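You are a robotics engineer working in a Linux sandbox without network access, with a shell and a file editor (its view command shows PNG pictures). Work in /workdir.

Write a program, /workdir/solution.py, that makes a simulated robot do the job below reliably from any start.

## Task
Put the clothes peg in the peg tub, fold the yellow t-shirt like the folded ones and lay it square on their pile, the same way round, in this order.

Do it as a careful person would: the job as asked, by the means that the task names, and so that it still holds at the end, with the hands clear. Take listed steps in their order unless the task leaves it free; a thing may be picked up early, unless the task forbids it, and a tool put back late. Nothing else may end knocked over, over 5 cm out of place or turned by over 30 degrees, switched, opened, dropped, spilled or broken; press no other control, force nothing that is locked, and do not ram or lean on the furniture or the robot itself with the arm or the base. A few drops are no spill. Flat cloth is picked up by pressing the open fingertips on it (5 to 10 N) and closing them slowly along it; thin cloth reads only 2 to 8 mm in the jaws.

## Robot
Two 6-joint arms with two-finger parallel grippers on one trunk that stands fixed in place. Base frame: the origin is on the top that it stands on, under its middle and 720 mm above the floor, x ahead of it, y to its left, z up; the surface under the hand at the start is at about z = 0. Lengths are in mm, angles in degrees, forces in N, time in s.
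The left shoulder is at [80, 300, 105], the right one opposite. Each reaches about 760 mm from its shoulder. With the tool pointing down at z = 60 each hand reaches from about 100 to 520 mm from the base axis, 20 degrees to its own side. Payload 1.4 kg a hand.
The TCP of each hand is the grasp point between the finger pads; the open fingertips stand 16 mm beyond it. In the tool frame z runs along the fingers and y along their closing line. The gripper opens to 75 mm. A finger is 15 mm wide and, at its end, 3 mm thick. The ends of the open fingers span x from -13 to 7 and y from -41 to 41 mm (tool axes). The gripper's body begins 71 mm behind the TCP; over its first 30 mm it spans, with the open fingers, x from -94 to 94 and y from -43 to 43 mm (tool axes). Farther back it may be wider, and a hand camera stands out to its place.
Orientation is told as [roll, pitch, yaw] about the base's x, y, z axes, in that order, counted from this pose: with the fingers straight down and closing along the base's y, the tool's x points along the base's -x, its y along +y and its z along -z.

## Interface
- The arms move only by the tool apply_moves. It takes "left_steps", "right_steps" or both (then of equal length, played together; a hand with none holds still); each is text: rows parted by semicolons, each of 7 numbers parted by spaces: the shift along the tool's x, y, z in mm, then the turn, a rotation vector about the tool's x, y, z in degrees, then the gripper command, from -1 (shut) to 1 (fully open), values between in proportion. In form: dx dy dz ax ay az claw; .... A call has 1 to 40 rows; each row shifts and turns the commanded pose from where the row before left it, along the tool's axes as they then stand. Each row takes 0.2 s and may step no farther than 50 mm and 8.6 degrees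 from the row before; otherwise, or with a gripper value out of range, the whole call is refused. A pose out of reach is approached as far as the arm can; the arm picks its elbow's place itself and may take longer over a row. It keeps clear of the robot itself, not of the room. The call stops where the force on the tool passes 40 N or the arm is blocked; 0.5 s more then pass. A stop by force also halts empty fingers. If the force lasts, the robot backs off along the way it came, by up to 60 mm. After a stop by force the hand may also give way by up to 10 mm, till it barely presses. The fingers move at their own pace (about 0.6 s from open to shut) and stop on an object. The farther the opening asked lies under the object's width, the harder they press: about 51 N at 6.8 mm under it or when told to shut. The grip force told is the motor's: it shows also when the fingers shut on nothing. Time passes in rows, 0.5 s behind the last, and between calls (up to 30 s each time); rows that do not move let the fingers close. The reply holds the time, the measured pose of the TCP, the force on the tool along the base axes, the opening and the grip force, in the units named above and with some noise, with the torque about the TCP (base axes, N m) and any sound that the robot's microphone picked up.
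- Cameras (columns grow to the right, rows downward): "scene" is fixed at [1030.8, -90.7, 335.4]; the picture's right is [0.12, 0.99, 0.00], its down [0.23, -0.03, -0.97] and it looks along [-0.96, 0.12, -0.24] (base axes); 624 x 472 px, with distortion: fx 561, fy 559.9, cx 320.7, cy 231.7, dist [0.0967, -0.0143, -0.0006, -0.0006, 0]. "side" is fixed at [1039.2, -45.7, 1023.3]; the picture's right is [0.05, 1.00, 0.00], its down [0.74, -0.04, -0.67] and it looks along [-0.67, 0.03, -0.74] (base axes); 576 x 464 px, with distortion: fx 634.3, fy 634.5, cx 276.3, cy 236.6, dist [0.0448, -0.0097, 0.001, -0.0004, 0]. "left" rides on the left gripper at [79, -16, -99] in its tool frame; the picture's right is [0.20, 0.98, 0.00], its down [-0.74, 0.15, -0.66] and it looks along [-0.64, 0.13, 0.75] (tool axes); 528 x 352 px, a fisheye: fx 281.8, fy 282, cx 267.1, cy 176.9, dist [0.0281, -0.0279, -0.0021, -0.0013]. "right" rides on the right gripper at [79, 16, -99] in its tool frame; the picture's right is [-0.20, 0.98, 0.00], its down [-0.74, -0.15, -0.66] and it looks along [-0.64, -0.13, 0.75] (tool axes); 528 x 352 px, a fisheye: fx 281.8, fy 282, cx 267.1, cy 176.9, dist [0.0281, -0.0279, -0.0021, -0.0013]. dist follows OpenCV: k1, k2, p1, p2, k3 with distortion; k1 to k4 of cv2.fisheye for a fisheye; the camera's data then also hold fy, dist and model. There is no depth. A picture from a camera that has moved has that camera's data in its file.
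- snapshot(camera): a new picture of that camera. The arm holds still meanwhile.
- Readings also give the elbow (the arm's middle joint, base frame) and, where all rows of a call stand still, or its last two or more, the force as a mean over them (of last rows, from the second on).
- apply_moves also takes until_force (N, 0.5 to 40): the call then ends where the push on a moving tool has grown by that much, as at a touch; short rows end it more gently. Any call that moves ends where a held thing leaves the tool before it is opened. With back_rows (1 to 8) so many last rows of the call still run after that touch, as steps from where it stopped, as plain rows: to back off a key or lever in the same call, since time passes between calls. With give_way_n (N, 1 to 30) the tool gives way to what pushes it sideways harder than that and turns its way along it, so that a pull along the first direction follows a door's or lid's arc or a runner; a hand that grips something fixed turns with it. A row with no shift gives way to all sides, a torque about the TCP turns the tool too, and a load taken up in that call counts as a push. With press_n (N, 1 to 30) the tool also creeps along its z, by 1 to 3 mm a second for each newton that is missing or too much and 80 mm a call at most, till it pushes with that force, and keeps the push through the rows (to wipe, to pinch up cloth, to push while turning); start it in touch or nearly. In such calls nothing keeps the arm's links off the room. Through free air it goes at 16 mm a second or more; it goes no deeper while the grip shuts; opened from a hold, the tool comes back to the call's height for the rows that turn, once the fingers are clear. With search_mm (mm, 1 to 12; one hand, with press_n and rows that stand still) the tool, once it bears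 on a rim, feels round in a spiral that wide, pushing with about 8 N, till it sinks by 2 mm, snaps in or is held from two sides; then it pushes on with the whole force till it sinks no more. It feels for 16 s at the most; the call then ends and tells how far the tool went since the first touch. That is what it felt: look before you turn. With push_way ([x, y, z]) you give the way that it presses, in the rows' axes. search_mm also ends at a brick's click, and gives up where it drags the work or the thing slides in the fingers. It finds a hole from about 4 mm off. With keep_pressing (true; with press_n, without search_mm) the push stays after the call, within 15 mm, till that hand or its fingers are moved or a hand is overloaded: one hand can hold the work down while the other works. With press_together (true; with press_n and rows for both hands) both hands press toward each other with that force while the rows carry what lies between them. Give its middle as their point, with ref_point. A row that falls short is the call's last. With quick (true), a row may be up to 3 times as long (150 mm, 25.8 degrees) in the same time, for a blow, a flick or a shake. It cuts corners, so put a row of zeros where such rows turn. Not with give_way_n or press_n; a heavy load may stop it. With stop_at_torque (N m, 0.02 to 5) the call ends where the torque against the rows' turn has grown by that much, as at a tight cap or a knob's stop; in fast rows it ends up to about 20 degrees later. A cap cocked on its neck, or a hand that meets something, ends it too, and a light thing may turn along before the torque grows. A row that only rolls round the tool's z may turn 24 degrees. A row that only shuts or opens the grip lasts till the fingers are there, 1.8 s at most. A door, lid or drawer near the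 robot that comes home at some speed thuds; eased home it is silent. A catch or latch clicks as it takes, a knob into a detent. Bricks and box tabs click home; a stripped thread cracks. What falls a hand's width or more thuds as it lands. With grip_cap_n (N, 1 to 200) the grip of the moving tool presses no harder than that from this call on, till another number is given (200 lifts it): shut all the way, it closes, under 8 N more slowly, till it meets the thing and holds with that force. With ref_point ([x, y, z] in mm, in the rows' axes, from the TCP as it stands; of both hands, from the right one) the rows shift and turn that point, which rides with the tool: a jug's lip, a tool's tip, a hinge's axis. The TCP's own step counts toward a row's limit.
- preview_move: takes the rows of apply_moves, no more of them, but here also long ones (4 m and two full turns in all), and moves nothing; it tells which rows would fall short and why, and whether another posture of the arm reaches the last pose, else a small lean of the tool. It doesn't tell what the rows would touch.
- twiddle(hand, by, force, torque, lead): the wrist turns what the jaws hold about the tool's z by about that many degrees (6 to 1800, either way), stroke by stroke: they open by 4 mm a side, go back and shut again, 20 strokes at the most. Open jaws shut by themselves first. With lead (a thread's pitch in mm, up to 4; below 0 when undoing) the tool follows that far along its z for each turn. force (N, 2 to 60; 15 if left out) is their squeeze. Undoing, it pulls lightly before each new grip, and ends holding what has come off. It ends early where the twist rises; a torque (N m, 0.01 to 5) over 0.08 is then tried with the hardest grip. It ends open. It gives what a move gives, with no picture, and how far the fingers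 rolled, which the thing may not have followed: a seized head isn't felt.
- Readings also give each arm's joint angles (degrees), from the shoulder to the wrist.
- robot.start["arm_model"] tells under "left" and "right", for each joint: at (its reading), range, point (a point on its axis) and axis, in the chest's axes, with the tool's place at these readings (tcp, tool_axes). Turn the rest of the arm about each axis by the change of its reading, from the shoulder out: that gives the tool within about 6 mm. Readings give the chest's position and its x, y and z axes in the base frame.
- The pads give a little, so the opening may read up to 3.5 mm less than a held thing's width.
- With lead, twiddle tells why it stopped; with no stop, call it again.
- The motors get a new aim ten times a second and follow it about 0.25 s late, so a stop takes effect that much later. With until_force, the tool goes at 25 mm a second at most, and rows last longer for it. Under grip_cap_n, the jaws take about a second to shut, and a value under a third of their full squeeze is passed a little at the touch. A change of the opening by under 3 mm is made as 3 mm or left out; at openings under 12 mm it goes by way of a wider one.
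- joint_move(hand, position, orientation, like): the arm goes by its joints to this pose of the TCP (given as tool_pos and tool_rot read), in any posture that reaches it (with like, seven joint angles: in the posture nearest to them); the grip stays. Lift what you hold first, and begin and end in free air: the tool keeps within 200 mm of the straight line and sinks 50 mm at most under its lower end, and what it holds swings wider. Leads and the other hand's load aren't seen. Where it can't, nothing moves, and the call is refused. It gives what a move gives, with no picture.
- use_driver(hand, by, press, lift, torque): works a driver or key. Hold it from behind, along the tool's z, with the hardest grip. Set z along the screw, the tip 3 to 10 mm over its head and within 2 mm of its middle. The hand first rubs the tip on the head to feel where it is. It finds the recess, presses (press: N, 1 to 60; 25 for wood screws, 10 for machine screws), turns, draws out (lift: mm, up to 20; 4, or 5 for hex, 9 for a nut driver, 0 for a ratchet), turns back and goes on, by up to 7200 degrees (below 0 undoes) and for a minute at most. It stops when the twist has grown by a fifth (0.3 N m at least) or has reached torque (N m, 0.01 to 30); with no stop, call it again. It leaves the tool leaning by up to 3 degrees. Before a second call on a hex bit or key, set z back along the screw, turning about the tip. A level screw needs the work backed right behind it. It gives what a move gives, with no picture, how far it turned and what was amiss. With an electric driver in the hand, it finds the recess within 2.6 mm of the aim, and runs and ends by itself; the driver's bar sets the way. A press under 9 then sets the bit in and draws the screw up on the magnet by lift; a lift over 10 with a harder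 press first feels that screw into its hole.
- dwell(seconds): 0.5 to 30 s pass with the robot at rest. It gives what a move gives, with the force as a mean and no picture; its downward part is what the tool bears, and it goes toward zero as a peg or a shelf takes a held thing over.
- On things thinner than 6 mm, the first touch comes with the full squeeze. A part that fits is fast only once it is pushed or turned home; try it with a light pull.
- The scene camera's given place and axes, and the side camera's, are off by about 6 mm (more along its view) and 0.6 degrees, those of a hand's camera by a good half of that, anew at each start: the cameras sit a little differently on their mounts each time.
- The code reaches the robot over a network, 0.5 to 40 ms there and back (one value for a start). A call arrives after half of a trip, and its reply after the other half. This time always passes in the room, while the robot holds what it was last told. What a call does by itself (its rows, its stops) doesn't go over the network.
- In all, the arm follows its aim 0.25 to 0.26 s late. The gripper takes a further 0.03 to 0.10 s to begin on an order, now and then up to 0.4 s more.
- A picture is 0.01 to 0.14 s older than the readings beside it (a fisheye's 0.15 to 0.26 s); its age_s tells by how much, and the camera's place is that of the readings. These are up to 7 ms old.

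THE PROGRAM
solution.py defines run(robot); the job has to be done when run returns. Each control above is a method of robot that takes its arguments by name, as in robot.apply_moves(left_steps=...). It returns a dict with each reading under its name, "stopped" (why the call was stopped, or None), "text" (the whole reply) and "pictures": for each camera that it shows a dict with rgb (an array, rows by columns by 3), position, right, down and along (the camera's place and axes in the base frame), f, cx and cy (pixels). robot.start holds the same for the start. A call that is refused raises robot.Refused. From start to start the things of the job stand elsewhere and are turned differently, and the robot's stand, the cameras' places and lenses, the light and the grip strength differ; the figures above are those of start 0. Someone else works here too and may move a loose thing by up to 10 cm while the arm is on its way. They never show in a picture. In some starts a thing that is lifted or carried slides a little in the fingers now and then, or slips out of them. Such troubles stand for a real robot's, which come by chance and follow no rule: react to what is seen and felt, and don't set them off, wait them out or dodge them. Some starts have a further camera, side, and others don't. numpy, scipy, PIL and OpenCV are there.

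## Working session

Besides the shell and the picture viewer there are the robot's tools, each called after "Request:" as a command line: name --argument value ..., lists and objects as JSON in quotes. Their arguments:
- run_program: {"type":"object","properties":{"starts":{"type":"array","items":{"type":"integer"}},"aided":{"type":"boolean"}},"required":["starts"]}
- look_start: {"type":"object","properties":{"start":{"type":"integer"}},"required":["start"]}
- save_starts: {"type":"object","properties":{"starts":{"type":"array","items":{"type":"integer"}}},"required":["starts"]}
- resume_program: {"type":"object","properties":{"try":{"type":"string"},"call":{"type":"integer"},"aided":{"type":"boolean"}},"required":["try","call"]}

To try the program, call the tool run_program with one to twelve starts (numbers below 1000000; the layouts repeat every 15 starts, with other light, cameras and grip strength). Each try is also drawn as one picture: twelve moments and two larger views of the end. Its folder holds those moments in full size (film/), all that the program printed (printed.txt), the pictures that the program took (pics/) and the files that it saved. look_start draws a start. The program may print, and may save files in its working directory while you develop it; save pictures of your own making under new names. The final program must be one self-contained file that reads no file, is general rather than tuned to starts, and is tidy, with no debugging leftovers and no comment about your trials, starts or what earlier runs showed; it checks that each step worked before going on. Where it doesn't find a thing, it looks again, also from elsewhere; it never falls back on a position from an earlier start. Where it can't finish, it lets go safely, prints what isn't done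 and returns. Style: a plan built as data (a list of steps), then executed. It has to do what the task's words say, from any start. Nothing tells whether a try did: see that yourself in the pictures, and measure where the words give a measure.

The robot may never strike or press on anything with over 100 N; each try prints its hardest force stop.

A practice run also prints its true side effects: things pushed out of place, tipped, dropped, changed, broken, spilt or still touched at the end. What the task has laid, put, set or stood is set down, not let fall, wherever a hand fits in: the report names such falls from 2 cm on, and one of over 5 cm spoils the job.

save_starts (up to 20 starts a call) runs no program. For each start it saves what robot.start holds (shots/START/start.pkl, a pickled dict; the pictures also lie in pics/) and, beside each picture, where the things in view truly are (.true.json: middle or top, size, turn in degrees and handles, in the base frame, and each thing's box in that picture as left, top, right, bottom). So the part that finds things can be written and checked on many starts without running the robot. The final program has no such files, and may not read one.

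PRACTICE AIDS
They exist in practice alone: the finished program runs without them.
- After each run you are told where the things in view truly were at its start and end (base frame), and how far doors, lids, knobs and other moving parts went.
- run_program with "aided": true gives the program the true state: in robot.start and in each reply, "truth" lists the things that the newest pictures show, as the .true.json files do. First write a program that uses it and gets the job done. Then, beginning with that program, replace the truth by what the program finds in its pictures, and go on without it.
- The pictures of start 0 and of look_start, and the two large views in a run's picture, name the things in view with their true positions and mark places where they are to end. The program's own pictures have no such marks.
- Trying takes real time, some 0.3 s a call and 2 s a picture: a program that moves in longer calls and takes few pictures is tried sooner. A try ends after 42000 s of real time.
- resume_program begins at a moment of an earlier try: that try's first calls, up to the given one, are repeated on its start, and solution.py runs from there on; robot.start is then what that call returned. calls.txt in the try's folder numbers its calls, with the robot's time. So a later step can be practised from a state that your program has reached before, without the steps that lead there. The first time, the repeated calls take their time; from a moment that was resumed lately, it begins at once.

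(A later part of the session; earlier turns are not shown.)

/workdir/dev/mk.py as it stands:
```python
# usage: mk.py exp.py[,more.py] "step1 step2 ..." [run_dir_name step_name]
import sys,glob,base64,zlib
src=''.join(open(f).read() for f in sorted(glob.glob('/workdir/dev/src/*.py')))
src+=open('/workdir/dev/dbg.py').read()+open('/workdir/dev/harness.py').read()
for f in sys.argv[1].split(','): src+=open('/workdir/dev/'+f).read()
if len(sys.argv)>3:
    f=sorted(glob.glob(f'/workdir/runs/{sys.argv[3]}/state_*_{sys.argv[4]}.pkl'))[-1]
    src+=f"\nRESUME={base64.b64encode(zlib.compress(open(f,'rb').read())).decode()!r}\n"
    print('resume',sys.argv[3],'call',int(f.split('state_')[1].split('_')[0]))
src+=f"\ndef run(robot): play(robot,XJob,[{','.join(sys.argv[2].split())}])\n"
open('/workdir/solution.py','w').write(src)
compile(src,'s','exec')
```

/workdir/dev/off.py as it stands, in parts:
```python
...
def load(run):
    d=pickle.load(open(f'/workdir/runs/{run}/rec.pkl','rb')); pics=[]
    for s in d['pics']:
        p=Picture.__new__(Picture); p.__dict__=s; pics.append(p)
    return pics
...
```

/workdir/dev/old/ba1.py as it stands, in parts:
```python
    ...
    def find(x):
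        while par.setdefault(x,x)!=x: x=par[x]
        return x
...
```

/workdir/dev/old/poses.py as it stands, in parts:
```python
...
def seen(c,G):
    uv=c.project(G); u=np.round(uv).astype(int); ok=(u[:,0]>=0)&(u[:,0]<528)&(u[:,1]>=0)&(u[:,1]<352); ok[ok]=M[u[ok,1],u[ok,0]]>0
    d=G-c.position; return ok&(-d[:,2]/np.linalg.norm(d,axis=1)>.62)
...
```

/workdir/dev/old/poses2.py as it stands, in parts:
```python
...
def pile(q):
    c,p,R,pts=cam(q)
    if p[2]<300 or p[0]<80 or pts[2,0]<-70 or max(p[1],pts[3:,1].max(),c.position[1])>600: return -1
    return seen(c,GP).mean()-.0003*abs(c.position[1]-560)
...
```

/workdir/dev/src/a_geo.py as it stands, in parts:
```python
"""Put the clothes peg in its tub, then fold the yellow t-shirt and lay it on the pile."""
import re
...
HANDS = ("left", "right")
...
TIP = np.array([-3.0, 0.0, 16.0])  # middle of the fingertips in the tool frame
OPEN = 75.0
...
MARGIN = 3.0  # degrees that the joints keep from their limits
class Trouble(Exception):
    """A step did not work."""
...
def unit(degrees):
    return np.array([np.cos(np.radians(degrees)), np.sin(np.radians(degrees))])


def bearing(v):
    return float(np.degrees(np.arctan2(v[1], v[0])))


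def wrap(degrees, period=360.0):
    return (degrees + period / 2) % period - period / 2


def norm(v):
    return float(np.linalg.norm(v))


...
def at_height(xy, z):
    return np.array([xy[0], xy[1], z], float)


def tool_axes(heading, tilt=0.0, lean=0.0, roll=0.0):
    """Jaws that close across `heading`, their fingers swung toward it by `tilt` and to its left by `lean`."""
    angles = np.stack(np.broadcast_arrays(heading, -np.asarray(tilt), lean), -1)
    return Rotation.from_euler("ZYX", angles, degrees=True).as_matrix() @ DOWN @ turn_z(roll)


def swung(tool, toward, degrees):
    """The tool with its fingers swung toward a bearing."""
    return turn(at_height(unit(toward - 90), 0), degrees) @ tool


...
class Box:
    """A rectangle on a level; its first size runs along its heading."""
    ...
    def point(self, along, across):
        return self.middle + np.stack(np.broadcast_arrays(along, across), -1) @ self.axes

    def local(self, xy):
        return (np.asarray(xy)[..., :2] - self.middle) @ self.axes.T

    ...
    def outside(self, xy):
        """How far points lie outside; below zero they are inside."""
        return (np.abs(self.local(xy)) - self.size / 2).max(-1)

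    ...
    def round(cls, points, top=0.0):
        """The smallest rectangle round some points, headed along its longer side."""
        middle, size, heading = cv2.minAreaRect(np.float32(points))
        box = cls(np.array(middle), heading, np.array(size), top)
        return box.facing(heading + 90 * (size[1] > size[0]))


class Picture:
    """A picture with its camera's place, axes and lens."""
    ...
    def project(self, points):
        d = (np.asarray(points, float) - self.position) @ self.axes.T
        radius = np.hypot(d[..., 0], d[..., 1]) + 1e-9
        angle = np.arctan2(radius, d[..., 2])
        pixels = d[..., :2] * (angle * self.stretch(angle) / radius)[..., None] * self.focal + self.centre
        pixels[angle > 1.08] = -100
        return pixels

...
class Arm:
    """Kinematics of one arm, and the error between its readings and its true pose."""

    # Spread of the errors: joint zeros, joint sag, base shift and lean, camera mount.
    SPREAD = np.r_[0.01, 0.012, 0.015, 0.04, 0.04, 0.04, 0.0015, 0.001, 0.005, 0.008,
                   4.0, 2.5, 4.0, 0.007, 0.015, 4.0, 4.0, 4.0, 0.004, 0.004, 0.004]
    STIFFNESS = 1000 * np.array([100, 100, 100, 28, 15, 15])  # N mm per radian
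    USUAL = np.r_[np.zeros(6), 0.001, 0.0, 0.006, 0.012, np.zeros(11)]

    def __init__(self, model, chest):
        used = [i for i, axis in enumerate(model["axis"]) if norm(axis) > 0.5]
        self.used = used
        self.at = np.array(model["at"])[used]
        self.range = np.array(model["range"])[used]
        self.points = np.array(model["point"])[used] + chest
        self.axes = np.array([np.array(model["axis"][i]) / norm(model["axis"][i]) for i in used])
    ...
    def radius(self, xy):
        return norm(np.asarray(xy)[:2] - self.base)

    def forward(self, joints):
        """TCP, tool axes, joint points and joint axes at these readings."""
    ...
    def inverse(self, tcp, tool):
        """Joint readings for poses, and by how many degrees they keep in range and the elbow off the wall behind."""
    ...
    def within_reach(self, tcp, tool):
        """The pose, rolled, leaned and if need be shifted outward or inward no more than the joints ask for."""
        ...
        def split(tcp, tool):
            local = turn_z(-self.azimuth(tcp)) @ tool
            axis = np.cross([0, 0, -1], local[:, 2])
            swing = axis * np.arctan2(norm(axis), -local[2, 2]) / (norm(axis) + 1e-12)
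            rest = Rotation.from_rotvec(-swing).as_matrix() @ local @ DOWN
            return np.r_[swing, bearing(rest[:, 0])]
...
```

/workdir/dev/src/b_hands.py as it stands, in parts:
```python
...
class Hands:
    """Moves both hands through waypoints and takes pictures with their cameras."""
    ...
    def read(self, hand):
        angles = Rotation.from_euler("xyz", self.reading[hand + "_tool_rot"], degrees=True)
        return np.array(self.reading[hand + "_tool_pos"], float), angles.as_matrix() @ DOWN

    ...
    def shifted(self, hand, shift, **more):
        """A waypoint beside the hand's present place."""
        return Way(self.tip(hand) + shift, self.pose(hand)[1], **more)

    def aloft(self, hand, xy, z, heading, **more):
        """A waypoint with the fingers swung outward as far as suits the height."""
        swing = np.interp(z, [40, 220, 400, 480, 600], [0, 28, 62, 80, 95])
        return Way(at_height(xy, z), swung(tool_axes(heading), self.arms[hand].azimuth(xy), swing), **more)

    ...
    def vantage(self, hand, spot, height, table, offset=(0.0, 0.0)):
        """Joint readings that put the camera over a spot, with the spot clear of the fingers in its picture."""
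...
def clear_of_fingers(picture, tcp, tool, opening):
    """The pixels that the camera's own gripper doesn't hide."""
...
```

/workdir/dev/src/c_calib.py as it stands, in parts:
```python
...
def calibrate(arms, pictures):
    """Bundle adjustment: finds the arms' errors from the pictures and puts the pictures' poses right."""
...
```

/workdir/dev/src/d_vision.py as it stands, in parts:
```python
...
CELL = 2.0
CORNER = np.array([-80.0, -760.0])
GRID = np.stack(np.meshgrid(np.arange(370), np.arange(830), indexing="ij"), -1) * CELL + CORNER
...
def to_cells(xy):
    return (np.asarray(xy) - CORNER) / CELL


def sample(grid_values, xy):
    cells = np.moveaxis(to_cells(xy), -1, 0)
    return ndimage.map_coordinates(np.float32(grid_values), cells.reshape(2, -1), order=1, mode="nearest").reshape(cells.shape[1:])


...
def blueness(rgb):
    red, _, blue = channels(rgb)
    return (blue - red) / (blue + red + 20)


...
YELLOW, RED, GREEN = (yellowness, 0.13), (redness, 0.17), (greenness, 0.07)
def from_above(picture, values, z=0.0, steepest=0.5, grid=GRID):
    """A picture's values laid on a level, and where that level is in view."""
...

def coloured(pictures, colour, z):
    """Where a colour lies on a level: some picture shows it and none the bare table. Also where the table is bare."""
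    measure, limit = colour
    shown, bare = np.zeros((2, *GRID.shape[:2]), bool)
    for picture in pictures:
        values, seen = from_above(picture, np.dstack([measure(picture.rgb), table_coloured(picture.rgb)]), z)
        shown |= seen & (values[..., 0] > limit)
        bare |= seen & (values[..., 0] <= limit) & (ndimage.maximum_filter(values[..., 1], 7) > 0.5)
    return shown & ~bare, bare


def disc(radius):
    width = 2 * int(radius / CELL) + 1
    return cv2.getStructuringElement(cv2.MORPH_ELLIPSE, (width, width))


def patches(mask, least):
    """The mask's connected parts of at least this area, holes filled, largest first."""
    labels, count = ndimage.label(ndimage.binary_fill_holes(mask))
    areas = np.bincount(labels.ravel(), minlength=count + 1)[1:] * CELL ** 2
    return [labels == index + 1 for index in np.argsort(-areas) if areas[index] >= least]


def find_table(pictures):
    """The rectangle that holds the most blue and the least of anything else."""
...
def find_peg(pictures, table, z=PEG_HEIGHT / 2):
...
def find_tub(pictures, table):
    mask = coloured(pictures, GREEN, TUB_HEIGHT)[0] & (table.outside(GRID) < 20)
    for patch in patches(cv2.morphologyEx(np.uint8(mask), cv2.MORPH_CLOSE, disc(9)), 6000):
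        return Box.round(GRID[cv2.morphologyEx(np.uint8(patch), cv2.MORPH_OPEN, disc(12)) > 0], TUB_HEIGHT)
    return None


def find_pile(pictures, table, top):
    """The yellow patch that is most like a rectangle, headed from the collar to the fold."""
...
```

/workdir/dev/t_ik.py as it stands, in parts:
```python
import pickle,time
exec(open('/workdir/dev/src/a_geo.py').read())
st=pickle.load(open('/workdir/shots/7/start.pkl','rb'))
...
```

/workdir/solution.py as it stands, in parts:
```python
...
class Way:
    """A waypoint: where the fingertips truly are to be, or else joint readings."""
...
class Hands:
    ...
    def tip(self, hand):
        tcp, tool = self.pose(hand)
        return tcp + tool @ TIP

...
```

```bash
cd /workdir; python3 - <<'E'
p='/workdir/dev/src/a_geo.py'; s=open(p).read()
s=s.replace("USUAL = np.r_[np.zeros(6), 0.001, 0.0, 0.006, 0.012, np.zeros(11)]","USUAL = np.r_[0, 0.005, 0, 0.012, 0, 0, 0.002, 0.0004, 0.009, 0.02, 0, 0, 0, 0, -0.012, np.zeros(6)]")
s=s.replace('''def swung(''','''def dip(tool, opening):
    """How far the lowest corner of the fingertips lies under their middle."""
    return 7 * abs(tool[2, 0]) + (opening / 2 + 2) * abs(tool[2, 1])


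def swung(''')
open(p,'w').write(s)
p='/workdir/dev/src/c_calib.py'; s=open(p).read()
open(p,'w').write(s)
p='/workdir/dev/src/d_vision.py'; s=open(p).read()
s=s.replace('''def coloured(pictures, colour, z):
    """Where a colour lies on a level: some picture shows it and none the bare table. Also where the table is bare."""''','''def filled(corners):
    cells = np.int32(np.round(8 * to_cells(corners)[:, ::-1]))
    return cv2.fillPoly(np.zeros(GRID.shape[:2], np.uint8), [cells], 1, shift=3) > 0


def hidden_by(box, eye):
    """The part of the table that a box covers, as seen from a place."""
    foot = box.corners(8)
    corners = np.r_[foot, eye[:2] + (foot - eye[:2]) * eye[2] / max(eye[2] - box.top, 20)]
    return filled(cv2.convexHull(np.float32(corners))[:, 0])


def coloured(pictures, colour, z, beside=None):
    """Where a colour lies on a level: some picture shows it and none the bare table. Also where the table is bare."""''')
s=s.replace('''        shown |= seen & (values[..., 0] > limit)
''','''        if beside:
            seen &= ~hidden_by(beside, picture.position)
        shown |= seen & (values[..., 0] > limit)
''')
s+='''

def level_of(pictures, box):
    """The height at which two pictures agree best about the print in the middle of a box."""
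    grid = box.point(*np.meshgrid(np.r_[-60:100:2.0], np.r_[-70:70:2.0]))
    tints = [blueness(picture.rgb) for picture in pictures]

    def likeness(z):
        (a, seen_a), (b, seen_b) = (from_above(picture, tint, z, grid=grid) for picture, tint in zip(pictures, tints))
        both = seen_a & seen_b
        return np.corrcoef(a[both], b[both])[0, 1] if both.mean() > 0.3 else -1

    return max(np.r_[10:150:1.0], key=likeness)
'''
open(p,'w').write(s)
E
cat > dev/src/e_shirt.py <<'E'


# ---------------------------------------------------------------- seeing the shirt

# Half of a t-shirt's outline: from the collar's top toward the hem, and out from the middle line.
PATTERN = np.array([[20, 0], [15, 33], [0, 54], [37, 161], [113, 272], [196, 210], [175, 170], [483, 174], [483, 0]], float)
EDGES = ("neck", "neck", "shoulder", "sleeve", "cuff", "armpit", "side", "hem")
TELLING = dict(neck=1.5, shoulder=1.0, sleeve=0.8, cuff=0.6, armpit=0.6, side=0.2, hem=0.15)
LENGTH, HALF_WIDTH = PATTERN[-2]
PRINT = np.array([140.0, 0.0])


def pattern_points():
    """Points along the outline, their outward normals, the edges that they lie on and their sides."""
    rows = []
    for start, end, edge in zip(PATTERN, PATTERN[1:], EDGES):
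        count = int(np.ceil(norm(end - start) / 12))
        for share in (np.arange(count) + 0.5) / count:
            rows += [((start + share * (end - start)) * [1, side], unit(bearing(end - start) + 90) * [1, side], edge, side)
                     for side in (1, -1)]
    return [np.array(column) for column in zip(*rows)]


POINTS, NORMALS, EDGE_OF, SIDE_OF = pattern_points()
WEIGHTS = np.array([TELLING[edge] for edge in EDGE_OF]) / sum(TELLING[edge] for edge in EDGE_OF)
OUTLINE = np.r_[PATTERN, PATTERN[-2:0:-1] * [1, -1]]


class Cloth:
    """The shirt's silhouette on the table."""

    def __init__(self, pictures, table, pile, z=3.0):
        shown, self.bare = coloured(pictures, YELLOW, z, beside=pile)
        near = np.abs(table.local(GRID)[..., 1]) < table.size[1] / 2
        found = patches(cv2.morphologyEx(np.uint8(shown & near), cv2.MORPH_OPEN, disc(3)), 8000)
        if not found:
            raise Trouble("the t-shirt isn't to be seen")
        self.mask = found[0]
        self.printed = self.mask & ~shown
        self.depth = ndimage.gaussian_filter(
            CELL * (ndimage.distance_transform_edt(self.mask) - ndimage.distance_transform_edt(~self.mask)), 1.0)
        self.slope = np.gradient(ndimage.gaussian_filter(self.depth, 2.5), CELL)
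        cells = max(cv2.findContours(np.uint8(self.mask), cv2.RETR_EXTERNAL, cv2.CHAIN_APPROX_NONE)[0], key=len)[:, 0, ::-1]
        self.rim = cells * CELL + CORNER

    def inward(self, xy):
        slope = np.stack([sample(part, xy) for part in self.slope], -1)
        return slope / (np.linalg.norm(slope, axis=-1, keepdims=True) + 1e-9)

    def nearest(self, xy):
        return self.rim[np.linalg.norm(self.rim - xy, axis=1).argmin()]

    def around(self, xy, radius):
        """The middle of the cloth within a radius."""
        points = GRID[self.mask]
        return points[np.linalg.norm(points - xy, axis=1) < radius].mean(0)

    def crossing(self, start, toward, reach=400):
        """Where a line from a point on the cloth leaves it."""
        line = start + np.r_[0:reach:1.0][:, None] * unit(toward)
        return line[np.argmax(np.r_[sample(self.depth, line)[:-1] < 0, True])]

    def agreement(self, poses, slack=8.0):
        """For poses (x, y, heading) of the pattern, how well each of its points lies on the silhouette's edge."""
        cos, sin = unit(poses[..., 2:])
        turned = [np.stack([v[:, 0] * cos - v[:, 1] * sin, v[:, 0] * sin + v[:, 1] * cos], -1) for v in (POINTS, NORMALS)]
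        points = turned[0] + poses[..., None, :2]
        facing = np.maximum(-(self.inward(points) * turned[1]).sum(-1), 0)
        return facing ** 2 / (1 + (sample(self.depth, points) / slack) ** 2)

    def lie(self):
        """The pattern's best pose, as a frame at the collar's top headed to the hem, and how well it fits."""
        rim = self.rim[::5]
        outward = np.degrees(np.arctan2(*-self.inward(rim).T[::-1]))
        poses = []
        for index in np.flatnonzero(np.isin(EDGE_OF, ("shoulder", "sleeve"))).reshape(-1, 2)[2::5].ravel():
            heading = outward - bearing(NORMALS[index])
            poses.append(np.c_[rim - norm(POINTS[index]) * unit(heading + bearing(POINTS[index])).T, heading])
        poses = np.concatenate(poses)
        found = []
        for pose in poses[np.argsort(-self.agreement(poses, 14) @ WEIGHTS)[:12]]:
            fit = optimize.minimize(lambda p: -self.agreement(p) @ WEIGHTS, pose, method="Nelder-Mead", options=dict(
                initial_simplex=pose + np.r_[np.zeros((1, 3)), np.diag([8, 8, 3])], xatol=0.3, fatol=0.002))
            frame = Box(fit.x[:2], wrap(fit.x[2]), np.zeros(2))
            inside = cv2.dilate(np.uint8(filled(frame.point(*OUTLINE.T))), disc(15)) > 0
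            found.append((frame, -fit.fun - 0.5 * np.mean(~inside[self.mask])))
        return max(found, key=lambda item: item[1])

    def matched(self, frame, edges, side=None, slack=10.0):
        """How well some edges of the pattern lie on the silhouette's edge, from 0 to 1."""
        chosen = np.isin(EDGE_OF, edges) & (side is None or SIDE_OF == side)
        return self.agreement(np.r_[frame.middle, frame.heading], slack)[chosen].mean()

    def chest_up(self, frame):
        near = np.linalg.norm(GRID - frame.point(*PRINT), axis=-1) < 55
        return (self.printed & near).sum() * CELL ** 2 > 600
E
cat > dev/src/f_job.py <<'E'


# ---------------------------------------------------------------- the job

SIDE = dict(left=1, right=-1)
# Joint readings, alike for both arms.
LOOK = np.array([-15, -12, 93, 74, 31, 78.0])
ASIDE = np.array([-40, -20, 70, 70, 90, 0.0])
SURVEY = ([-4, 13, 39, 36, 34, -103], [20, 28, 30, 80, 94, -107], [17, 10, 79, 83, 99, -88], [60, -29, 120, 72, 146, -109],
          [52, -36, 84, 59, 124, 110], [-32, -22, 80, 75, 95, 35], [-4, 30, 65, 81, 49, 96], LOOK)
FAST = dict(quick=True, speed=500)
BRISK = dict(quick=True, speed=300)
HELD = 0.25  # mm between the jaws that tell of cloth


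@dataclass
class Nip:
    """A pinch at an edge: one finger stands on the cloth, the other sweeps the edge up to it."""
    edge: np.ndarray
    inward: float
    heading: float  # of the ridge between the jaws, at right angles to `inward`
    depth: float = 26.0
    z: float = 0.0


class Robot:
    """What the hands can do, and what they have seen."""

    def __init__(self, robot):
        self.hands = Hands(robot)
        self.table = self.pile = self.tub_home = None
        self.middle = 0.0  # y of the line on which the shirt is folded

    def go(self, holding=(), **options):
        """Moves the hands named in the options; those in `holding` have to hold cloth after it."""
        ways = {hand: options.pop(hand) for hand in HANDS if hand in options}
        if not self.hands.move(ways, **options):
            raise Trouble(f"a move was cut short ({self.hands.reading['stopped'] or 'out of reach'})")
        for hand in holding:
            if self.hands.opening(hand) < HELD:
                raise Trouble(f"the {hand} hand holds no cloth")

    def go_both(self, pairs, **options):
        self.go(**dict(zip(HANDS, zip(*pairs))), **options)

    def view(self, hand, spot, height, offset=(0.0, 0.0), **more):
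        joints = self.hands.vantage(hand, spot, height, self.table, offset)
        self.go(**{hand: [Way(joints=joints, **more)]}, rest=1, **FAST)
        return self.hands.picture(hand)

    def overlook(self, hands=HANDS):
        turned = {hand: LOOK - [SIDE[hand] * self.middle / 6, 0, 0, 0, 0, 0] for hand in hands}
        self.go(**{hand: [Way(joints=turned[hand], opening=OPEN)] for hand in hands}, rest=1, **FAST)
        return [self.hands.picture(hand) for hand in hands]

    def cloth(self, hands=HANDS, z=3.0):
        return Cloth(self.overlook(hands), self.table, self.pile, z)

    def stance(self, hand, nip):
        """The heading, tilt and lean for a nip that the arm reaches with its elbow well bent."""
        arm, side = self.hands.arms[hand], np.sign(wrap(nip.inward - nip.heading))
        turned, tilt, lean = np.meshgrid(np.r_[-60:61:5.0], np.r_[-20:56:2.5], np.r_[0:37:4.0])
        turned, tilt, lean = turned.ravel(), tilt.ravel(), lean.ravel()
        tools = tool_axes(nip.heading + turned, tilt, side * lean)
        cost = np.abs(turned) + turned ** 2 / 40 + 0.4 * np.abs(tilt) + np.maximum(lean - 12, 3 * (12 - lean))
        for z in nip.z, nip.z + 70:
            joints, margin = arm.inverse(at_height(nip.edge, z) - tools @ TIP, tools)
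            cost += 30 * np.maximum(MARGIN + 2 - margin, 0) + 4 * np.maximum(42 - joints[:, 2] - arm.crook, 0)
        best = cost.argmin()
        return nip.heading + turned[best], tilt[best], side * lean[best], cost[best]

    def nip(self, force=8.0, **nips):
        """Takes hold of the cloth's edge with one hand or both; gives each hand's heading and tilt."""
        stances = {hand: self.stance(hand, nip)[:3] for hand, nip in nips.items()}

        def ways(*stages):
            listed = {}
            for hand, nip in nips.items():
                tool = tool_axes(*stances[hand])
                inward = unit(stances[hand][0] + 90 * np.sign(wrap(nip.inward - nip.heading)))
                listed[hand] = []
                for z, opening, more in stages:
                    opening = nip.depth + 14 if opening is None else opening
                    xy = nip.edge + inward * (nip.depth - opening / 2 - 2)
                    listed[hand].append(Way(at_height(xy, nip.z + z + dip(tool, opening)), tool, opening, **more))
            return listed

        self.go(**ways((120, None, {}), (75, None, {})), **FAST)
        self.go(**ways((38, None, {})))
        self.go(**ways((15, None, {})), fine=True)
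        self.go(**ways((2, None, dict(press=force - 1, rows=2)), (1, 12, dict(press=force, rows=3)), (0, 4, dict(press=force))),
                holding=nips, fine=True, touching=True)
        return {hand: stance[:2] for hand, stance in stances.items()}

    def let_go(self, hands=HANDS, away=(0.0, 0.0), opening=32.0, up=90.0):
        self.go(**{hand: [Way(opening=opening), self.hands.shifted(hand, at_height(np.multiply(away, [1, SIDE[hand]]), up))]
                   for hand in hands}, **BRISK)

    def tauten(self, pair, spans):
        """Draws the hands apart, span by span, till the cloth holds them back; gives their distance."""
        for span in spans:
            self.go_both([pair(span)], holding=HANDS, touching=True, speed=150)
            got = norm(self.hands.tip("left") - self.hands.tip("right"))
            if span - got > 15:
                break
        return got


def look_round(job):
    """Checks the arms against their cameras and finds the table."""
    hands, pictures = job.hands, []
    job.go(**{hand: [hands.shifted(hand, [0, 0, 130])] for hand in HANDS})
    for joints in SURVEY:
        job.go(left=[Way(joints=joints)], right=[Way(joints=joints)], rest=2, **FAST)
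        pictures += [hands.picture(hand) for hand in HANDS]
    calibrate(hands.arms, pictures)
    job.table = find_table(pictures)
    job.pictures = pictures


def find_the_pile(job):
    rough = job.pile or find_pile(job.pictures, job.table, 40.0)
    if rough is None:
        raise Trouble("the pile of folded t-shirts isn't to be seen")
    spot = at_height(rough.middle, rough.top)
    pictures = [job.view("left", spot, 370, offset) for offset in ((60, -90), (0, 0))]
    job.pile = find_pile(pictures, job.table, level_of(pictures, rough))
    if job.pile is None:
        raise Trouble("the pile of folded t-shirts isn't to be seen")
    job.middle = min(0.0, job.pile.corners()[:, 1].min() - 230)
    job.go(left=[Way(joints=LOOK)], **FAST)


def spot(job, hand, find, rough, what):
    """Looks at a thing from above, first where it is thought to be, then over the rest of the table."""
    spots = [] if rough is None else [(rough.middle, 280)]
    for xy, height in spots + [((300, y), 450) for y in (-200, -400, 0)]:
        found = find([job.view(hand, at_height(xy, 0), height)], job.table)
        if found and norm(found.middle - xy) > 45:
            found = find([job.view(hand, at_height(found.middle, 0), 280)], job.table)
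        if found:
            return found
    raise Trouble(f"the {what} isn't to be seen")


def handy(job, hand, xy, heading, period):
    """The heading, of those that are as good, that suits the wrist best."""
    azimuth = job.hands.arms[hand].azimuth(xy)
    return azimuth + wrap(heading - azimuth, period)


def in_tub(peg, tub):
    return peg is not None and tub.outside(peg.middle) < -15


def put_peg_in_tub(job):
    hands, hand = job.hands, "right"
    tub = spot(job, hand, find_tub, find_tub(job.pictures, job.table), "peg tub")
    peg = spot(job, hand, find_peg, find_peg(job.pictures, job.table), "clothes peg")
    if not in_tub(peg, tub):
        for _ in range(3):
            tool = tool_axes(handy(job, hand, peg.middle, peg.heading, 180))
            tool = hands.arms[hand].within_reach(at_height(peg.middle, 60), tool)[1]
            job.go(**{hand: [Way(at_height(peg.middle, z), tool, 60) for z in (130, 65)]}, rest=1, **FAST)
            before, peg = peg, find_peg([hands.picture(hand)], job.table)
            if peg and norm(peg.middle - before.middle) < 12:
                peg = before
                break
            peg = spot(job, hand, find_peg, peg or before, "clothes peg")
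        job.go(**{hand: [Way(at_height(peg.middle, 35), tool)]})
        job.go(**{hand: [Way(at_height(peg.middle, 3 + dip(tool, 50)), tool)]}, fine=True, speed=120)
        job.go(**{hand: [Way(opening=0)]}, grip_cap_n=15, touching=True)
        job.go(**{hand: [hands.shifted(hand, [0, 0, 110])]})
        if hands.opening(hand) < 4:
            raise Trouble("the clothes peg isn't in the hand")
        tub = spot(job, hand, find_tub, tub, "peg tub")
        tool = tool_axes(handy(job, hand, tub.middle, tub.heading, 90))
        tool = hands.arms[hand].within_reach(at_height(tub.middle, 60), tool)[1]
        job.go(**{hand: [Way(at_height(tub.middle, 130), tool)]}, **BRISK)
        job.go(**{hand: [Way(at_height(tub.middle, 75), tool)]})
        job.go(**{hand: [Way(at_height(tub.middle, 9 + dip(tool, 40)), tool)]}, fine=True, speed=120)
        job.go(**{hand: [Way(opening=42), Way(at_height(tub.middle, 110), tool)]}, grip_cap_n=200)
    check_peg(job, tub)


def check_peg(job, tub):
    job.tub = spot(job, "right", find_tub, tub, "peg tub")
    if not in_tub(find_peg([job.hands.picture("right")], job.table), job.tub):
        raise Trouble("the clothes peg isn't in the tub")


def carry_tub(job, goal):
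    """Carries the tub by a wall, and sets it down on a goal."""
    hands, hand, tub = job.hands, "right", job.tub
    goal, arm = goal.facing(tub.heading), hands.arms[hand]

    def grip(box, wall, flip, z, **more):
        return way(box.middle + (tub.size.mean() / 2 - 2) * unit(box.heading + wall), z, box.heading + wall + flip, **more)

    def ease(choice):
        ways = [grip(box, *choice, 45) for box in (tub, goal)]
        joints, margin = arm.inverse(np.array([w.tip - w.tool @ TIP for w in ways]), np.array([w.tool for w in ways]))
        return min(margin.min(), 25) - np.abs(joints[:, 5]).max() / 20

    choice = max(((wall, flip) for wall in (0, 90, 180, 270) for flip in (90, -90)), key=ease)
    job.go(**{hand: [grip(tub, *choice, 140, opening=36)]}, **FAST)
    job.go(**{hand: [grip(tub, *choice, 75)]})
    job.go(**{hand: [grip(tub, *choice, 28)]}, fine=True, speed=120)
    job.go(**{hand: [Way(opening=0)]}, grip_cap_n=25, touching=True)
    if hands.opening(hand) < HELD:
        raise Trouble("the peg tub isn't in the hand")
    job.go(**{hand: [grip(tub, *choice, 42), grip(goal, *choice, 42)]}, speed=150)
    job.go(**{hand: [grip(goal, *choice, 27)]}, speed=80, fine=True, touching=True)
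    job.go(**{hand: [Way(opening=30), grip(goal, *choice, 130)]}, grip_cap_n=200)
    check_peg(job, goal)
    if norm(job.tub.middle - goal.middle) > 20 or abs(wrap(job.tub.heading - goal.heading, 90)) > 15:
        raise Trouble("the peg tub doesn't stand where it should")


def make_room(job):
    """Sets the tub aside, in the table's front right corner."""
    corner = replace(job.table, middle=job.table.corners(-70)[1])
    job.tub_home = job.tub_home or job.tub
    if norm(job.tub.middle - corner.middle) > 25:
        carry_tub(job, corner)


def put_tub_back(job):
    job.tub = spot(job, "right", find_tub, job.tub, "peg tub")
    if norm(job.tub.middle - job.tub_home.middle) > 15 or abs(wrap(job.tub.heading - job.tub_home.heading, 90)) > 10:
        carry_tub(job, job.tub_home)
E
cat > dev/src/g_spread.py <<'E'


# ---------------------------------------------------------------- spreading the shirt

def front(job, y=0.0):
    """The x of the table's front edge."""
    return np.interp(y, *job.table.corners()[1:3].T[::-1])


def corner_nip(job, hand, cloth, corner, depth):
    inward = bearing(cloth.around(corner, 55) - corner)
    return Nip(corner, inward, handy(job, hand, corner, inward + 90, 180), depth)


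def hang_by_corner(job, cloth, corner):
    """The left hand lifts the shirt by a corner and draws it out into a band, the lowest corner at its end."""
    hands = job.hands
    job.go(right=[Way(joints=ASIDE)], **FAST)
    nip = corner_nip(job, "left", cloth, corner, 38)
    heading = job.nip(left=nip)["left"][0]
    start = hands.tip("left")[:2]
    x = min(330, front(job) - 130)
    job.go(left=[hands.aloft("left", start, 130, heading), hands.aloft("left", (start + [x, 0]) / 2, 370, heading / 2),
                 hands.aloft("left", (x, -70), 590, 0)], holding=["left"], rest=2, **BRISK)
    job.go(left=[hands.aloft("left", (x, y), z, 0) for y, z in ((-40, 490), (110, 320), (290, 140))], holding=["left"], **BRISK)


def take_lowest_corner(job):
    cloth = job.cloth(["right"])
    corner = cloth.rim[np.linalg.norm(cloth.rim - job.hands.tip("left")[:2] - [0, 300], axis=1).argmax()]
    return job.nip(right=corner_nip(job, "right", cloth, corner, 28))["right"][0]


def lay_by_diagonal(job, heading):
    """Held from a sleeve to the far corner of the hem, the shirt is laid down shoulders first."""
    hands, slant = job.hands, 25.0
    ahead, aside = unit(slant), unit(slant - 90)
    end = np.array([min(430, front(job) - 35), min(320, job.pile.corners()[:, 1].min() - 50)])
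    start = end - 275 * ahead
    x, y = max(start[0], 270), start[1] - 235

    def level(span):
        return hands.aloft("left", (x + 40, y + span / 2), 380, 0), hands.aloft("right", (x + 40, y - span / 2), 380, 0)

    def pair(run, left_z, right_z, apart=470.0):
        return (hands.aloft("left", start + run * ahead, left_z, slant),
                hands.aloft("right", start + run * ahead + apart * aside, right_z, slant))

    job.go_both([(hands.aloft("left", hands.tip("left"), 240, 0), hands.aloft("right", hands.tip("right"), 160, heading)),
                 level(400)], holding=HANDS, **BRISK)
    span = job.tauten(level, (440, 470, 500, 530))
    if span < 495:
        raise Trouble("the hands don't hold the t-shirt by opposite corners")
    job.go_both([pair(0, 290, 465)], rest=3, **BRISK)
    last = (hands.aloft("left", end, 22, slant), hands.aloft("right", (front(job) - 10, end[1] - 430), 170, slant))
    job.go_both([pair(10, 250, 425), pair(75, 185, 360), pair(170, 100, 275, 465), last], holding=HANDS, quick=True, speed=220)
    drop = (front(job) - 60, end[1] - 400)
    job.go(left=[Way(opening=40), hands.shifted("left", [20, 10, 100]), Way()],
           right=[Way(), hands.aloft("right", drop, 70, slant), Way(opening=40)], **BRISK)
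    job.let_go(["right"], opening=40)


def lay_by_shoulders(job, cloth, frame, out=180.0):
    """Taken up beside the shoulder seams, the shirt is laid on its chest, the collar toward the robot."""
    hands, nips = job.hands, {}
    down = np.interp(out, PATTERN[2:5, 1], PATTERN[2:5, 0])
    for hand, side in SIDE.items():
        inward = frame.heading - side * 28
        nips[hand] = Nip(cloth.nearest(frame.point(down, side * out)), inward, inward - side * 90)
    stances = job.nip(**nips)
    tips = {hand: hands.tip(hand)[:2] for hand in HANDS}
    x = min(555, front(job) + 20)

    def pair(x, z, span, heading=95.0):
        return tuple(hands.aloft(hand, (x, job.middle + side * span / 2), z, -side * heading) for hand, side in SIDE.items())

    span = norm(tips["left"] - tips["right"])
    job.go_both([tuple(hands.aloft(hand, tips[hand], 110, stances[hand][0]) for hand in HANDS),
                 pair(400, 320, span - 25), pair(x, 480, span - 15)], holding=HANDS, **BRISK)
    span = job.tauten(lambda span: pair(x, 480, span), span + np.r_[10:130:15]) - 4
    last = 60 + down + 22
    job.go_both([pair(x, 440, span), pair(x - 65, 370, span, 100), pair(350, 235, span, 115), pair(last + 85, 100, span, 125),
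                 pair(last + 15, 38, span, 128), pair(last, 14, span, 128)], holding=HANDS, quick=True, speed=220)
    job.let_go(away=(-5, 0))
E
cat > dev/dbg.py <<'E'


import time, pickle, sys
LOG=open('log.txt','w'); T0=time.time(); THINGS={}; NCALL=[0]; REC=[]; CL=[]
def say(*a): print(*a,file=LOG,flush=True)
def I(v): return str(np.round(np.array(v,float)).astype(int).tolist()).replace(' ','')
def note(r):
    for t in r.get('truth') or []:
        n=t['name']
        if n.startswith('folded'): n+=str(int(t['centre'][2]//21))
        THINGS[n]=t
class Spy:
    def __init__(s,robot,start=None): s.r=robot; s.start=start or robot.start; s.Refused=robot.Refused; note(robot.start)
    def __getattr__(s,n):
        def f(**k):
            r=getattr(s.r,n)(**k); NCALL[0]+=1; note(r); return r
        return f
_move=Hands.move
def move(self,ways,*a,**k):
    t=self.reading['clock']; ok=_move(self,ways,*a,**k); L=self.reading; s=THINGS.get('yellow t-shirt'); f=sys._getframe(1)
    while f.f_code.co_name in('go','go_both'): f=f.f_back
    def one(h):
        p,R=self.pose(h); y=R[:,1]; w=[w for w in ways[h] if w.tip is not None]
        return f"|{h[0]} {I(self.tip(h))}"+(f"e{I(self.tip(h)-w[-1].tip)}" if w else '')+f" h{self.heading(h):.0f} t{np.degrees(np.arccos(-R[2,2])):.0f} lv{np.degrees(np.arcsin(y[2])):.0f} F{I(L[h+'_ft_force'])} op{L[h+'_opening']}"
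    say(f"[{NCALL[0]} {time.time()-T0:.0f}s {L['clock']:.0f}+{L['clock']-t:.1f}] {f.f_code.co_name}",L['stopped'] or '',*[x[:150] for x in L['text'].split('\n') if not x.startswith(('stops so far','left_','right_','left joints','right joints','chest','clock'))],*[one(h) for h in ways],*(['T',I(np.array(s['own_corners']+[s['neck']]))] if s and f.f_code.co_name in('overlook','view','tauten') else []))
    if f.f_code.co_name.startswith(SNAP) and ok: snap(self)
    return ok
SNAP=()
Hands.move=move
_pic=Hands.picture
def picture(self,hand):
    p=_pic(self,hand); p.call=NCALL[0]; p.truth=dict(THINGS); REC.append(p); return p
Hands.picture=picture
def dump(job):
    pickle.dump(dict(pics=[p.__dict__ for p in REC],errors={h:job.hands.arms[h].errors for h in HANDS},boxes={k:v.__dict__ for k,v in job.__dict__.items() if isinstance(v,Box)}),open('rec.pkl','wb'))
def snap(hands):
    try: hands.robot.snapshot(camera='side')
    except Exception as e: hands.robot.snapshot(camera='scene')
E
cat > dev/harness.py <<'E'

# ---- dev harness: steps with saved states
RESUME=None
def pack(v): return ('Box',v.__dict__) if isinstance(v,Box) else v
def unpack(v): return Box(**v[1]) if isinstance(v,tuple) and len(v)==2 and isinstance(v[0],str) and v[0]=='Box' else v
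def save_state(job,name):
    h=job.hands
    st=dict(start={k:v for k,v in h.robot.start.items() if k in('arm_model','chest position')},errors={k:a.errors for k,a in h.arms.items()},
            command=h.command,settled=h.settled,lag=h.lag,aperture=h.aperture,mounts=h.mounts,ncall=NCALL[0],things=dict(THINGS),
            attrs={k:pack(v) for k,v in job.__dict__.items() if k not in('hands','pics','pictures')})
    pickle.dump(st,open(f'state_{NCALL[0]:03d}_{name}.pkl','wb'))
def make_job(robot,cls):
    if RESUME is None: return cls(Spy(robot))
    import base64,zlib
    st=pickle.loads(zlib.decompress(base64.b64decode(RESUME))); THINGS.update(st['things']); NCALL[0]=st['ncall']
    spy=Spy(robot,{**st['start'],**robot.start,'pictures':{h:dict(rgb=0,position=[0]*3,right=[0]*3,down=[0]*3,along=[0]*3,f=1,cx=1,cy=1) for h in HANDS}})
    if 'left_tool_pos' not in spy.start: spy.start.update({k:v for k,v in robot.dwell(seconds=0.5).items() if k!='pictures'}); NCALL[0]+=1; note(spy.start)
    job=cls(spy); h=job.hands
    for k in HANDS: h.arms[k].errors=st['errors'][k]
    h.command,h.settled,h.lag,h.aperture,h.mounts=st['command'],st['settled'],st['lag'],st['aperture'],st['mounts']; job.__dict__.update({k:unpack(v) for k,v in st['attrs'].items()})
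    return job
def play(robot,steps):
    job=make_job(robot,Robot)
    try:
        for f in steps:
            say('==',f.__name__); f(job); save_state(job,f.__name__)
    except Exception:
        import traceback; say('FAILED',traceback.format_exc()[-700:])
    finally: dump(job)
E
sed -i 's/play(robot,XJob,\[/play(robot,[/' dev/mk.py
cat > dev/x1.py <<'E'

SNAP=('hang_by','lay_by')
def report(job):
    say('table',I(job.table.corners()[1:3]),'pile',I(job.pile.middle),round(job.pile.heading),I(job.pile.size),job.pile.top,'middle',job.middle,'truth',[(I(t['centre']),t['yaw']-90) for n,t in THINGS.items() if n.endswith('shirt2')])
def first(job):
    cloth=job.cloth(); hang_by_corner(job,cloth,cloth.rim[cloth.rim[:,1].argmin()])
def second(job):
    job.h=take_lowest_corner(job)
def diagonal(job): lay_by_diagonal(job,job.h)
def shoulders(job):
    cloth=job.cloth(); frame,score=cloth.lie(); say('fit',I(frame.middle),round(frame.heading),round(score,2),cloth.chest_up(frame))
    if score<.25 or abs(frame.heading)>70: raise Trouble('no fit')
    lay_by_shoulders(job,cloth,frame)
def see(job):
    cloth=job.cloth(); frame,score=cloth.lie(); say('fit',I(frame.middle),round(frame.heading),round(score,2),cloth.chest_up(frame))
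E
cat > dev/t_fit.py <<'E'
exec(open('/workdir/dev/off.py').read())
import time
tb=Box(np.array([220,230.]),0,np.array([640,1190.])); pile=Box(np.array([208,552.]),21,np.array([244,215.]),62)
ims=[]
for r,k in [('024',0),('025',0),('026',0),('028',0),('017',0)]:
    p=[q for q in load(r+'_start12')][k:k+2]; t0=time.time(); c=Cloth(p,tb,pile); f,s=c.lie(); print(r,f.middle.round(),round(f.heading),round(s,2),c.chest_up(f),[round(c.matched(f,[e],sd),2) for e in('shoulder','sleeve','cuff','side') for sd in(1,-1)],time.time()-t0)
st=pickle.load(open('shots/0/start.pkl','rb'))
class R: start=st
H=Hands(R); print(H.mounts['left'])
for q in SURVEY[5],ASIDE:
    t,Rm,P,_=H.arms['left'].forward(q); print(t.round(),(t+Rm@H.mounts['left'][0]).round(),(Rm@H.mounts['left'][1][2]).round(2),P[4].round())
for h,sp,ht in [('left',(250,430,0),480),('left',(222,584,62),370),('left',(301,643,62),370),('left',(323,239,62),370),('right',(490,-14,0),280),('right',(140,-70,0),280),('right',(470,-295,0),280),('right',(300,0,0),450),('right',(300,-400,0),450)]:
    q=H.vantage(h,np.array(sp,float),ht,tb); t,Rm,P,_=H.arms[h].forward(q); print(sp,q.round(),t.round(),(t+Rm@H.mounts[h][0]).round(),P[4].round())
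E
python3 dev/t_fit.py
```

```text
024 [315. 119.] -40 0.44 False [np.float64(0.13), np.float64(0.75), np.float64(0.01), np.float64(0.91), np.float64(0.01), np.float64(0.9), np.float64(0.0), np.float64(0.48)] 0.3786642551422119
025 [ 95. -15.] -2 0.48 False [np.float64(0.93), np.float64(0.67), np.float64(0.21), np.float64(0.06), np.float64(0.32), np.float64(0.02), np.float64(0.75), np.float64(0.71)] 0.3515806198120117
026 [54.  6.] -1 0.46 False [np.float64(0.84), np.float64(0.65), np.float64(0.05), np.float64(0.06), np.float64(0.04), np.float64(0.02), np.float64(0.82), np.float64(0.71)] 0.3313150405883789
028 [84. -4.] 0 0.54 False [np.float64(0.64), np.float64(0.79), np.float64(0.32), np.float64(0.73), np.float64(0.03), np.float64(0.67), np.float64(0.25), np.float64(0.55)] 0.3516993522644043
017 [326. 265.] -107 0.25 False [np.float64(0.02), np.float64(0.95), np.float64(0.0), np.float64(0.01), np.float64(0.0), np.float64(0.01), np.float64(0.0), np.float64(0.01)] 0.3450429439544678
(array([  78.49504615,  -16.69233889, -100.45936269]), array([[ 2.00919913e-01,  9.79569267e-01,  6.78440537e-04],
       [-7.39045069e-01,  1.52056295e-01, -6.56303108e-01],
       [-6.43001185e-01,  1.31353537e-01,  7.54515682e-01]]))
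[277. 423. 339.] [222. 309. 364.] [ 0.42  0.9  -0.15] [211. 394. 509.]
[263. 470. 399.] [177. 376. 381.] [0.66 0.73 0.18] [184. 404. 554.]
(250, 430, 0) [-80. -39.  97.  85.  51. 102.] [220. 419. 355.] [206. 372. 474.] [ 78. 405. 456.]
(222, 584, 62) [-82. -11.  83.  85.  69. 113.] [195. 567. 307.] [219. 559. 433.] [ 93. 546. 445.]
(301, 643, 62) [-71.   8.  65.  82.  71. 113.] [272. 629. 307.] [297. 612. 432.] [171. 620. 447.]
(323, 239, 62) [-15. -27.  95.  84.  67. 111.] [297. 257. 307.] [287. 231. 433.] [229. 346. 439.]
(490, -14, 0) [ 19.  40.  51.  78.  68. 106.] [487. -45. 156.] [490. -14. 280.] [ 521. -141.  298.]
(140, -70, 0) [ 36. -10. 114.  78.  66.  72.] [161. -93. 156.] [140. -70. 280.] [ 272. -144.  289.]
(470, -295, 0) [-19.  24.  75.  78.  66.  84.] [ 458. -324.  156.] [ 470. -295.  280.] [ 459. -439.  292.]
(300, 0, 0) [ 34.  -0.  70.  82.  71. 113.] [294. -31. 326.] [265. -14. 449.] [ 306. -134.  464.]
(300, -400, 0) [-55. -31.  96.  83.  62. 110.] [ 269. -401.  326.] [ 264. -369.  450.] [ 148. -428.  448.]
```

```bash
cd /workdir; cat > dev/t_pose.py <<'E'
exec(open('/workdir/dev/off.py').read())
st=pickle.load(open('shots/0/start.pkl','rb'))
class R: start=st
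H=Hands(R); a=H.arms['left']; p=Picture(st['pictures']['left']); pos,ax=H.mounts['left']
pts=np.stack(np.meshgrid(np.r_[60:480:20.],np.r_[330:790:20.],[50.]),-1).reshape(-1,3)
t,Rm=H.read('left'); free=clear_of_fingers(p,t,Rm,75)
def ev(q):
    t,Rm,P,_=a.forward(q)
    if a.inverse(t,Rm)[1]<6 or max(t[1],P[4][1],(t+Rm@pos)[1])>450 or t[2]<280 or min(t[0],P[4][0])<100: return -1
    p.position=t+Rm@pos; p.axes=ax@Rm.T; px=p.project(pts).astype(int); ok=(px>=0).all(1)&(px[:,0]<528)&(px[:,1]<352)
    ok[ok]=free[px[ok,1],px[ok,0]]; st=(p.position[2]-50)/np.linalg.norm(pts-p.position,axis=1)
    return (ok*np.minimum(st,.9)).mean()
rng=np.random.default_rng(0); out=[]
for k in range(4):
    Q=rng.uniform([-80,-40,30,0,10,-112],[0,30,130,84,170,112],(2500,6)); s=[ev(q) for q in Q]; q=Q[np.argmax(s)]; b=max(s)
    for i in range(1200):
        n=q+rng.normal(0,4,6); v=ev(n)
        if v>b: q,b=n,v
    t,Rm,P,_=a.forward(q); print(round(b,2),q.round(),t.round(),(t+Rm@pos).round(),(Rm@ax[2]).round(2))
E
python3 dev/t_pose.py
```

```text
0.65 [-54. -28.  62.  82.  70.  70.] [240. 384. 467.] [205. 268. 511.] [ 0.23  0.92 -0.33]
0.73 [-38. -36.  79.  80. 103. 110.] [222. 425. 421.] [241. 326. 501.] [-0.19  0.76 -0.62]
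0.66 [-49. -27.  60.  82.  72.  72.] [243. 373. 476.] [203. 258. 519.] [ 0.27  0.91 -0.32]
0.76 [-55. -32.  74.  82.  91. 106.] [210. 444. 427.] [234. 351. 513.] [-0.22  0.71 -0.66]
```

```bash
cd /workdir; sed -i 's/\[-32, -22, 80, 75, 95, 35\]/[-55, -32, 74, 82, 91, 106]/' dev/src/f_job.py; python3 dev/mk.py x1.py "look_round find_the_pile report put_peg_in_tub make_room"
```

```text
(no output)
```

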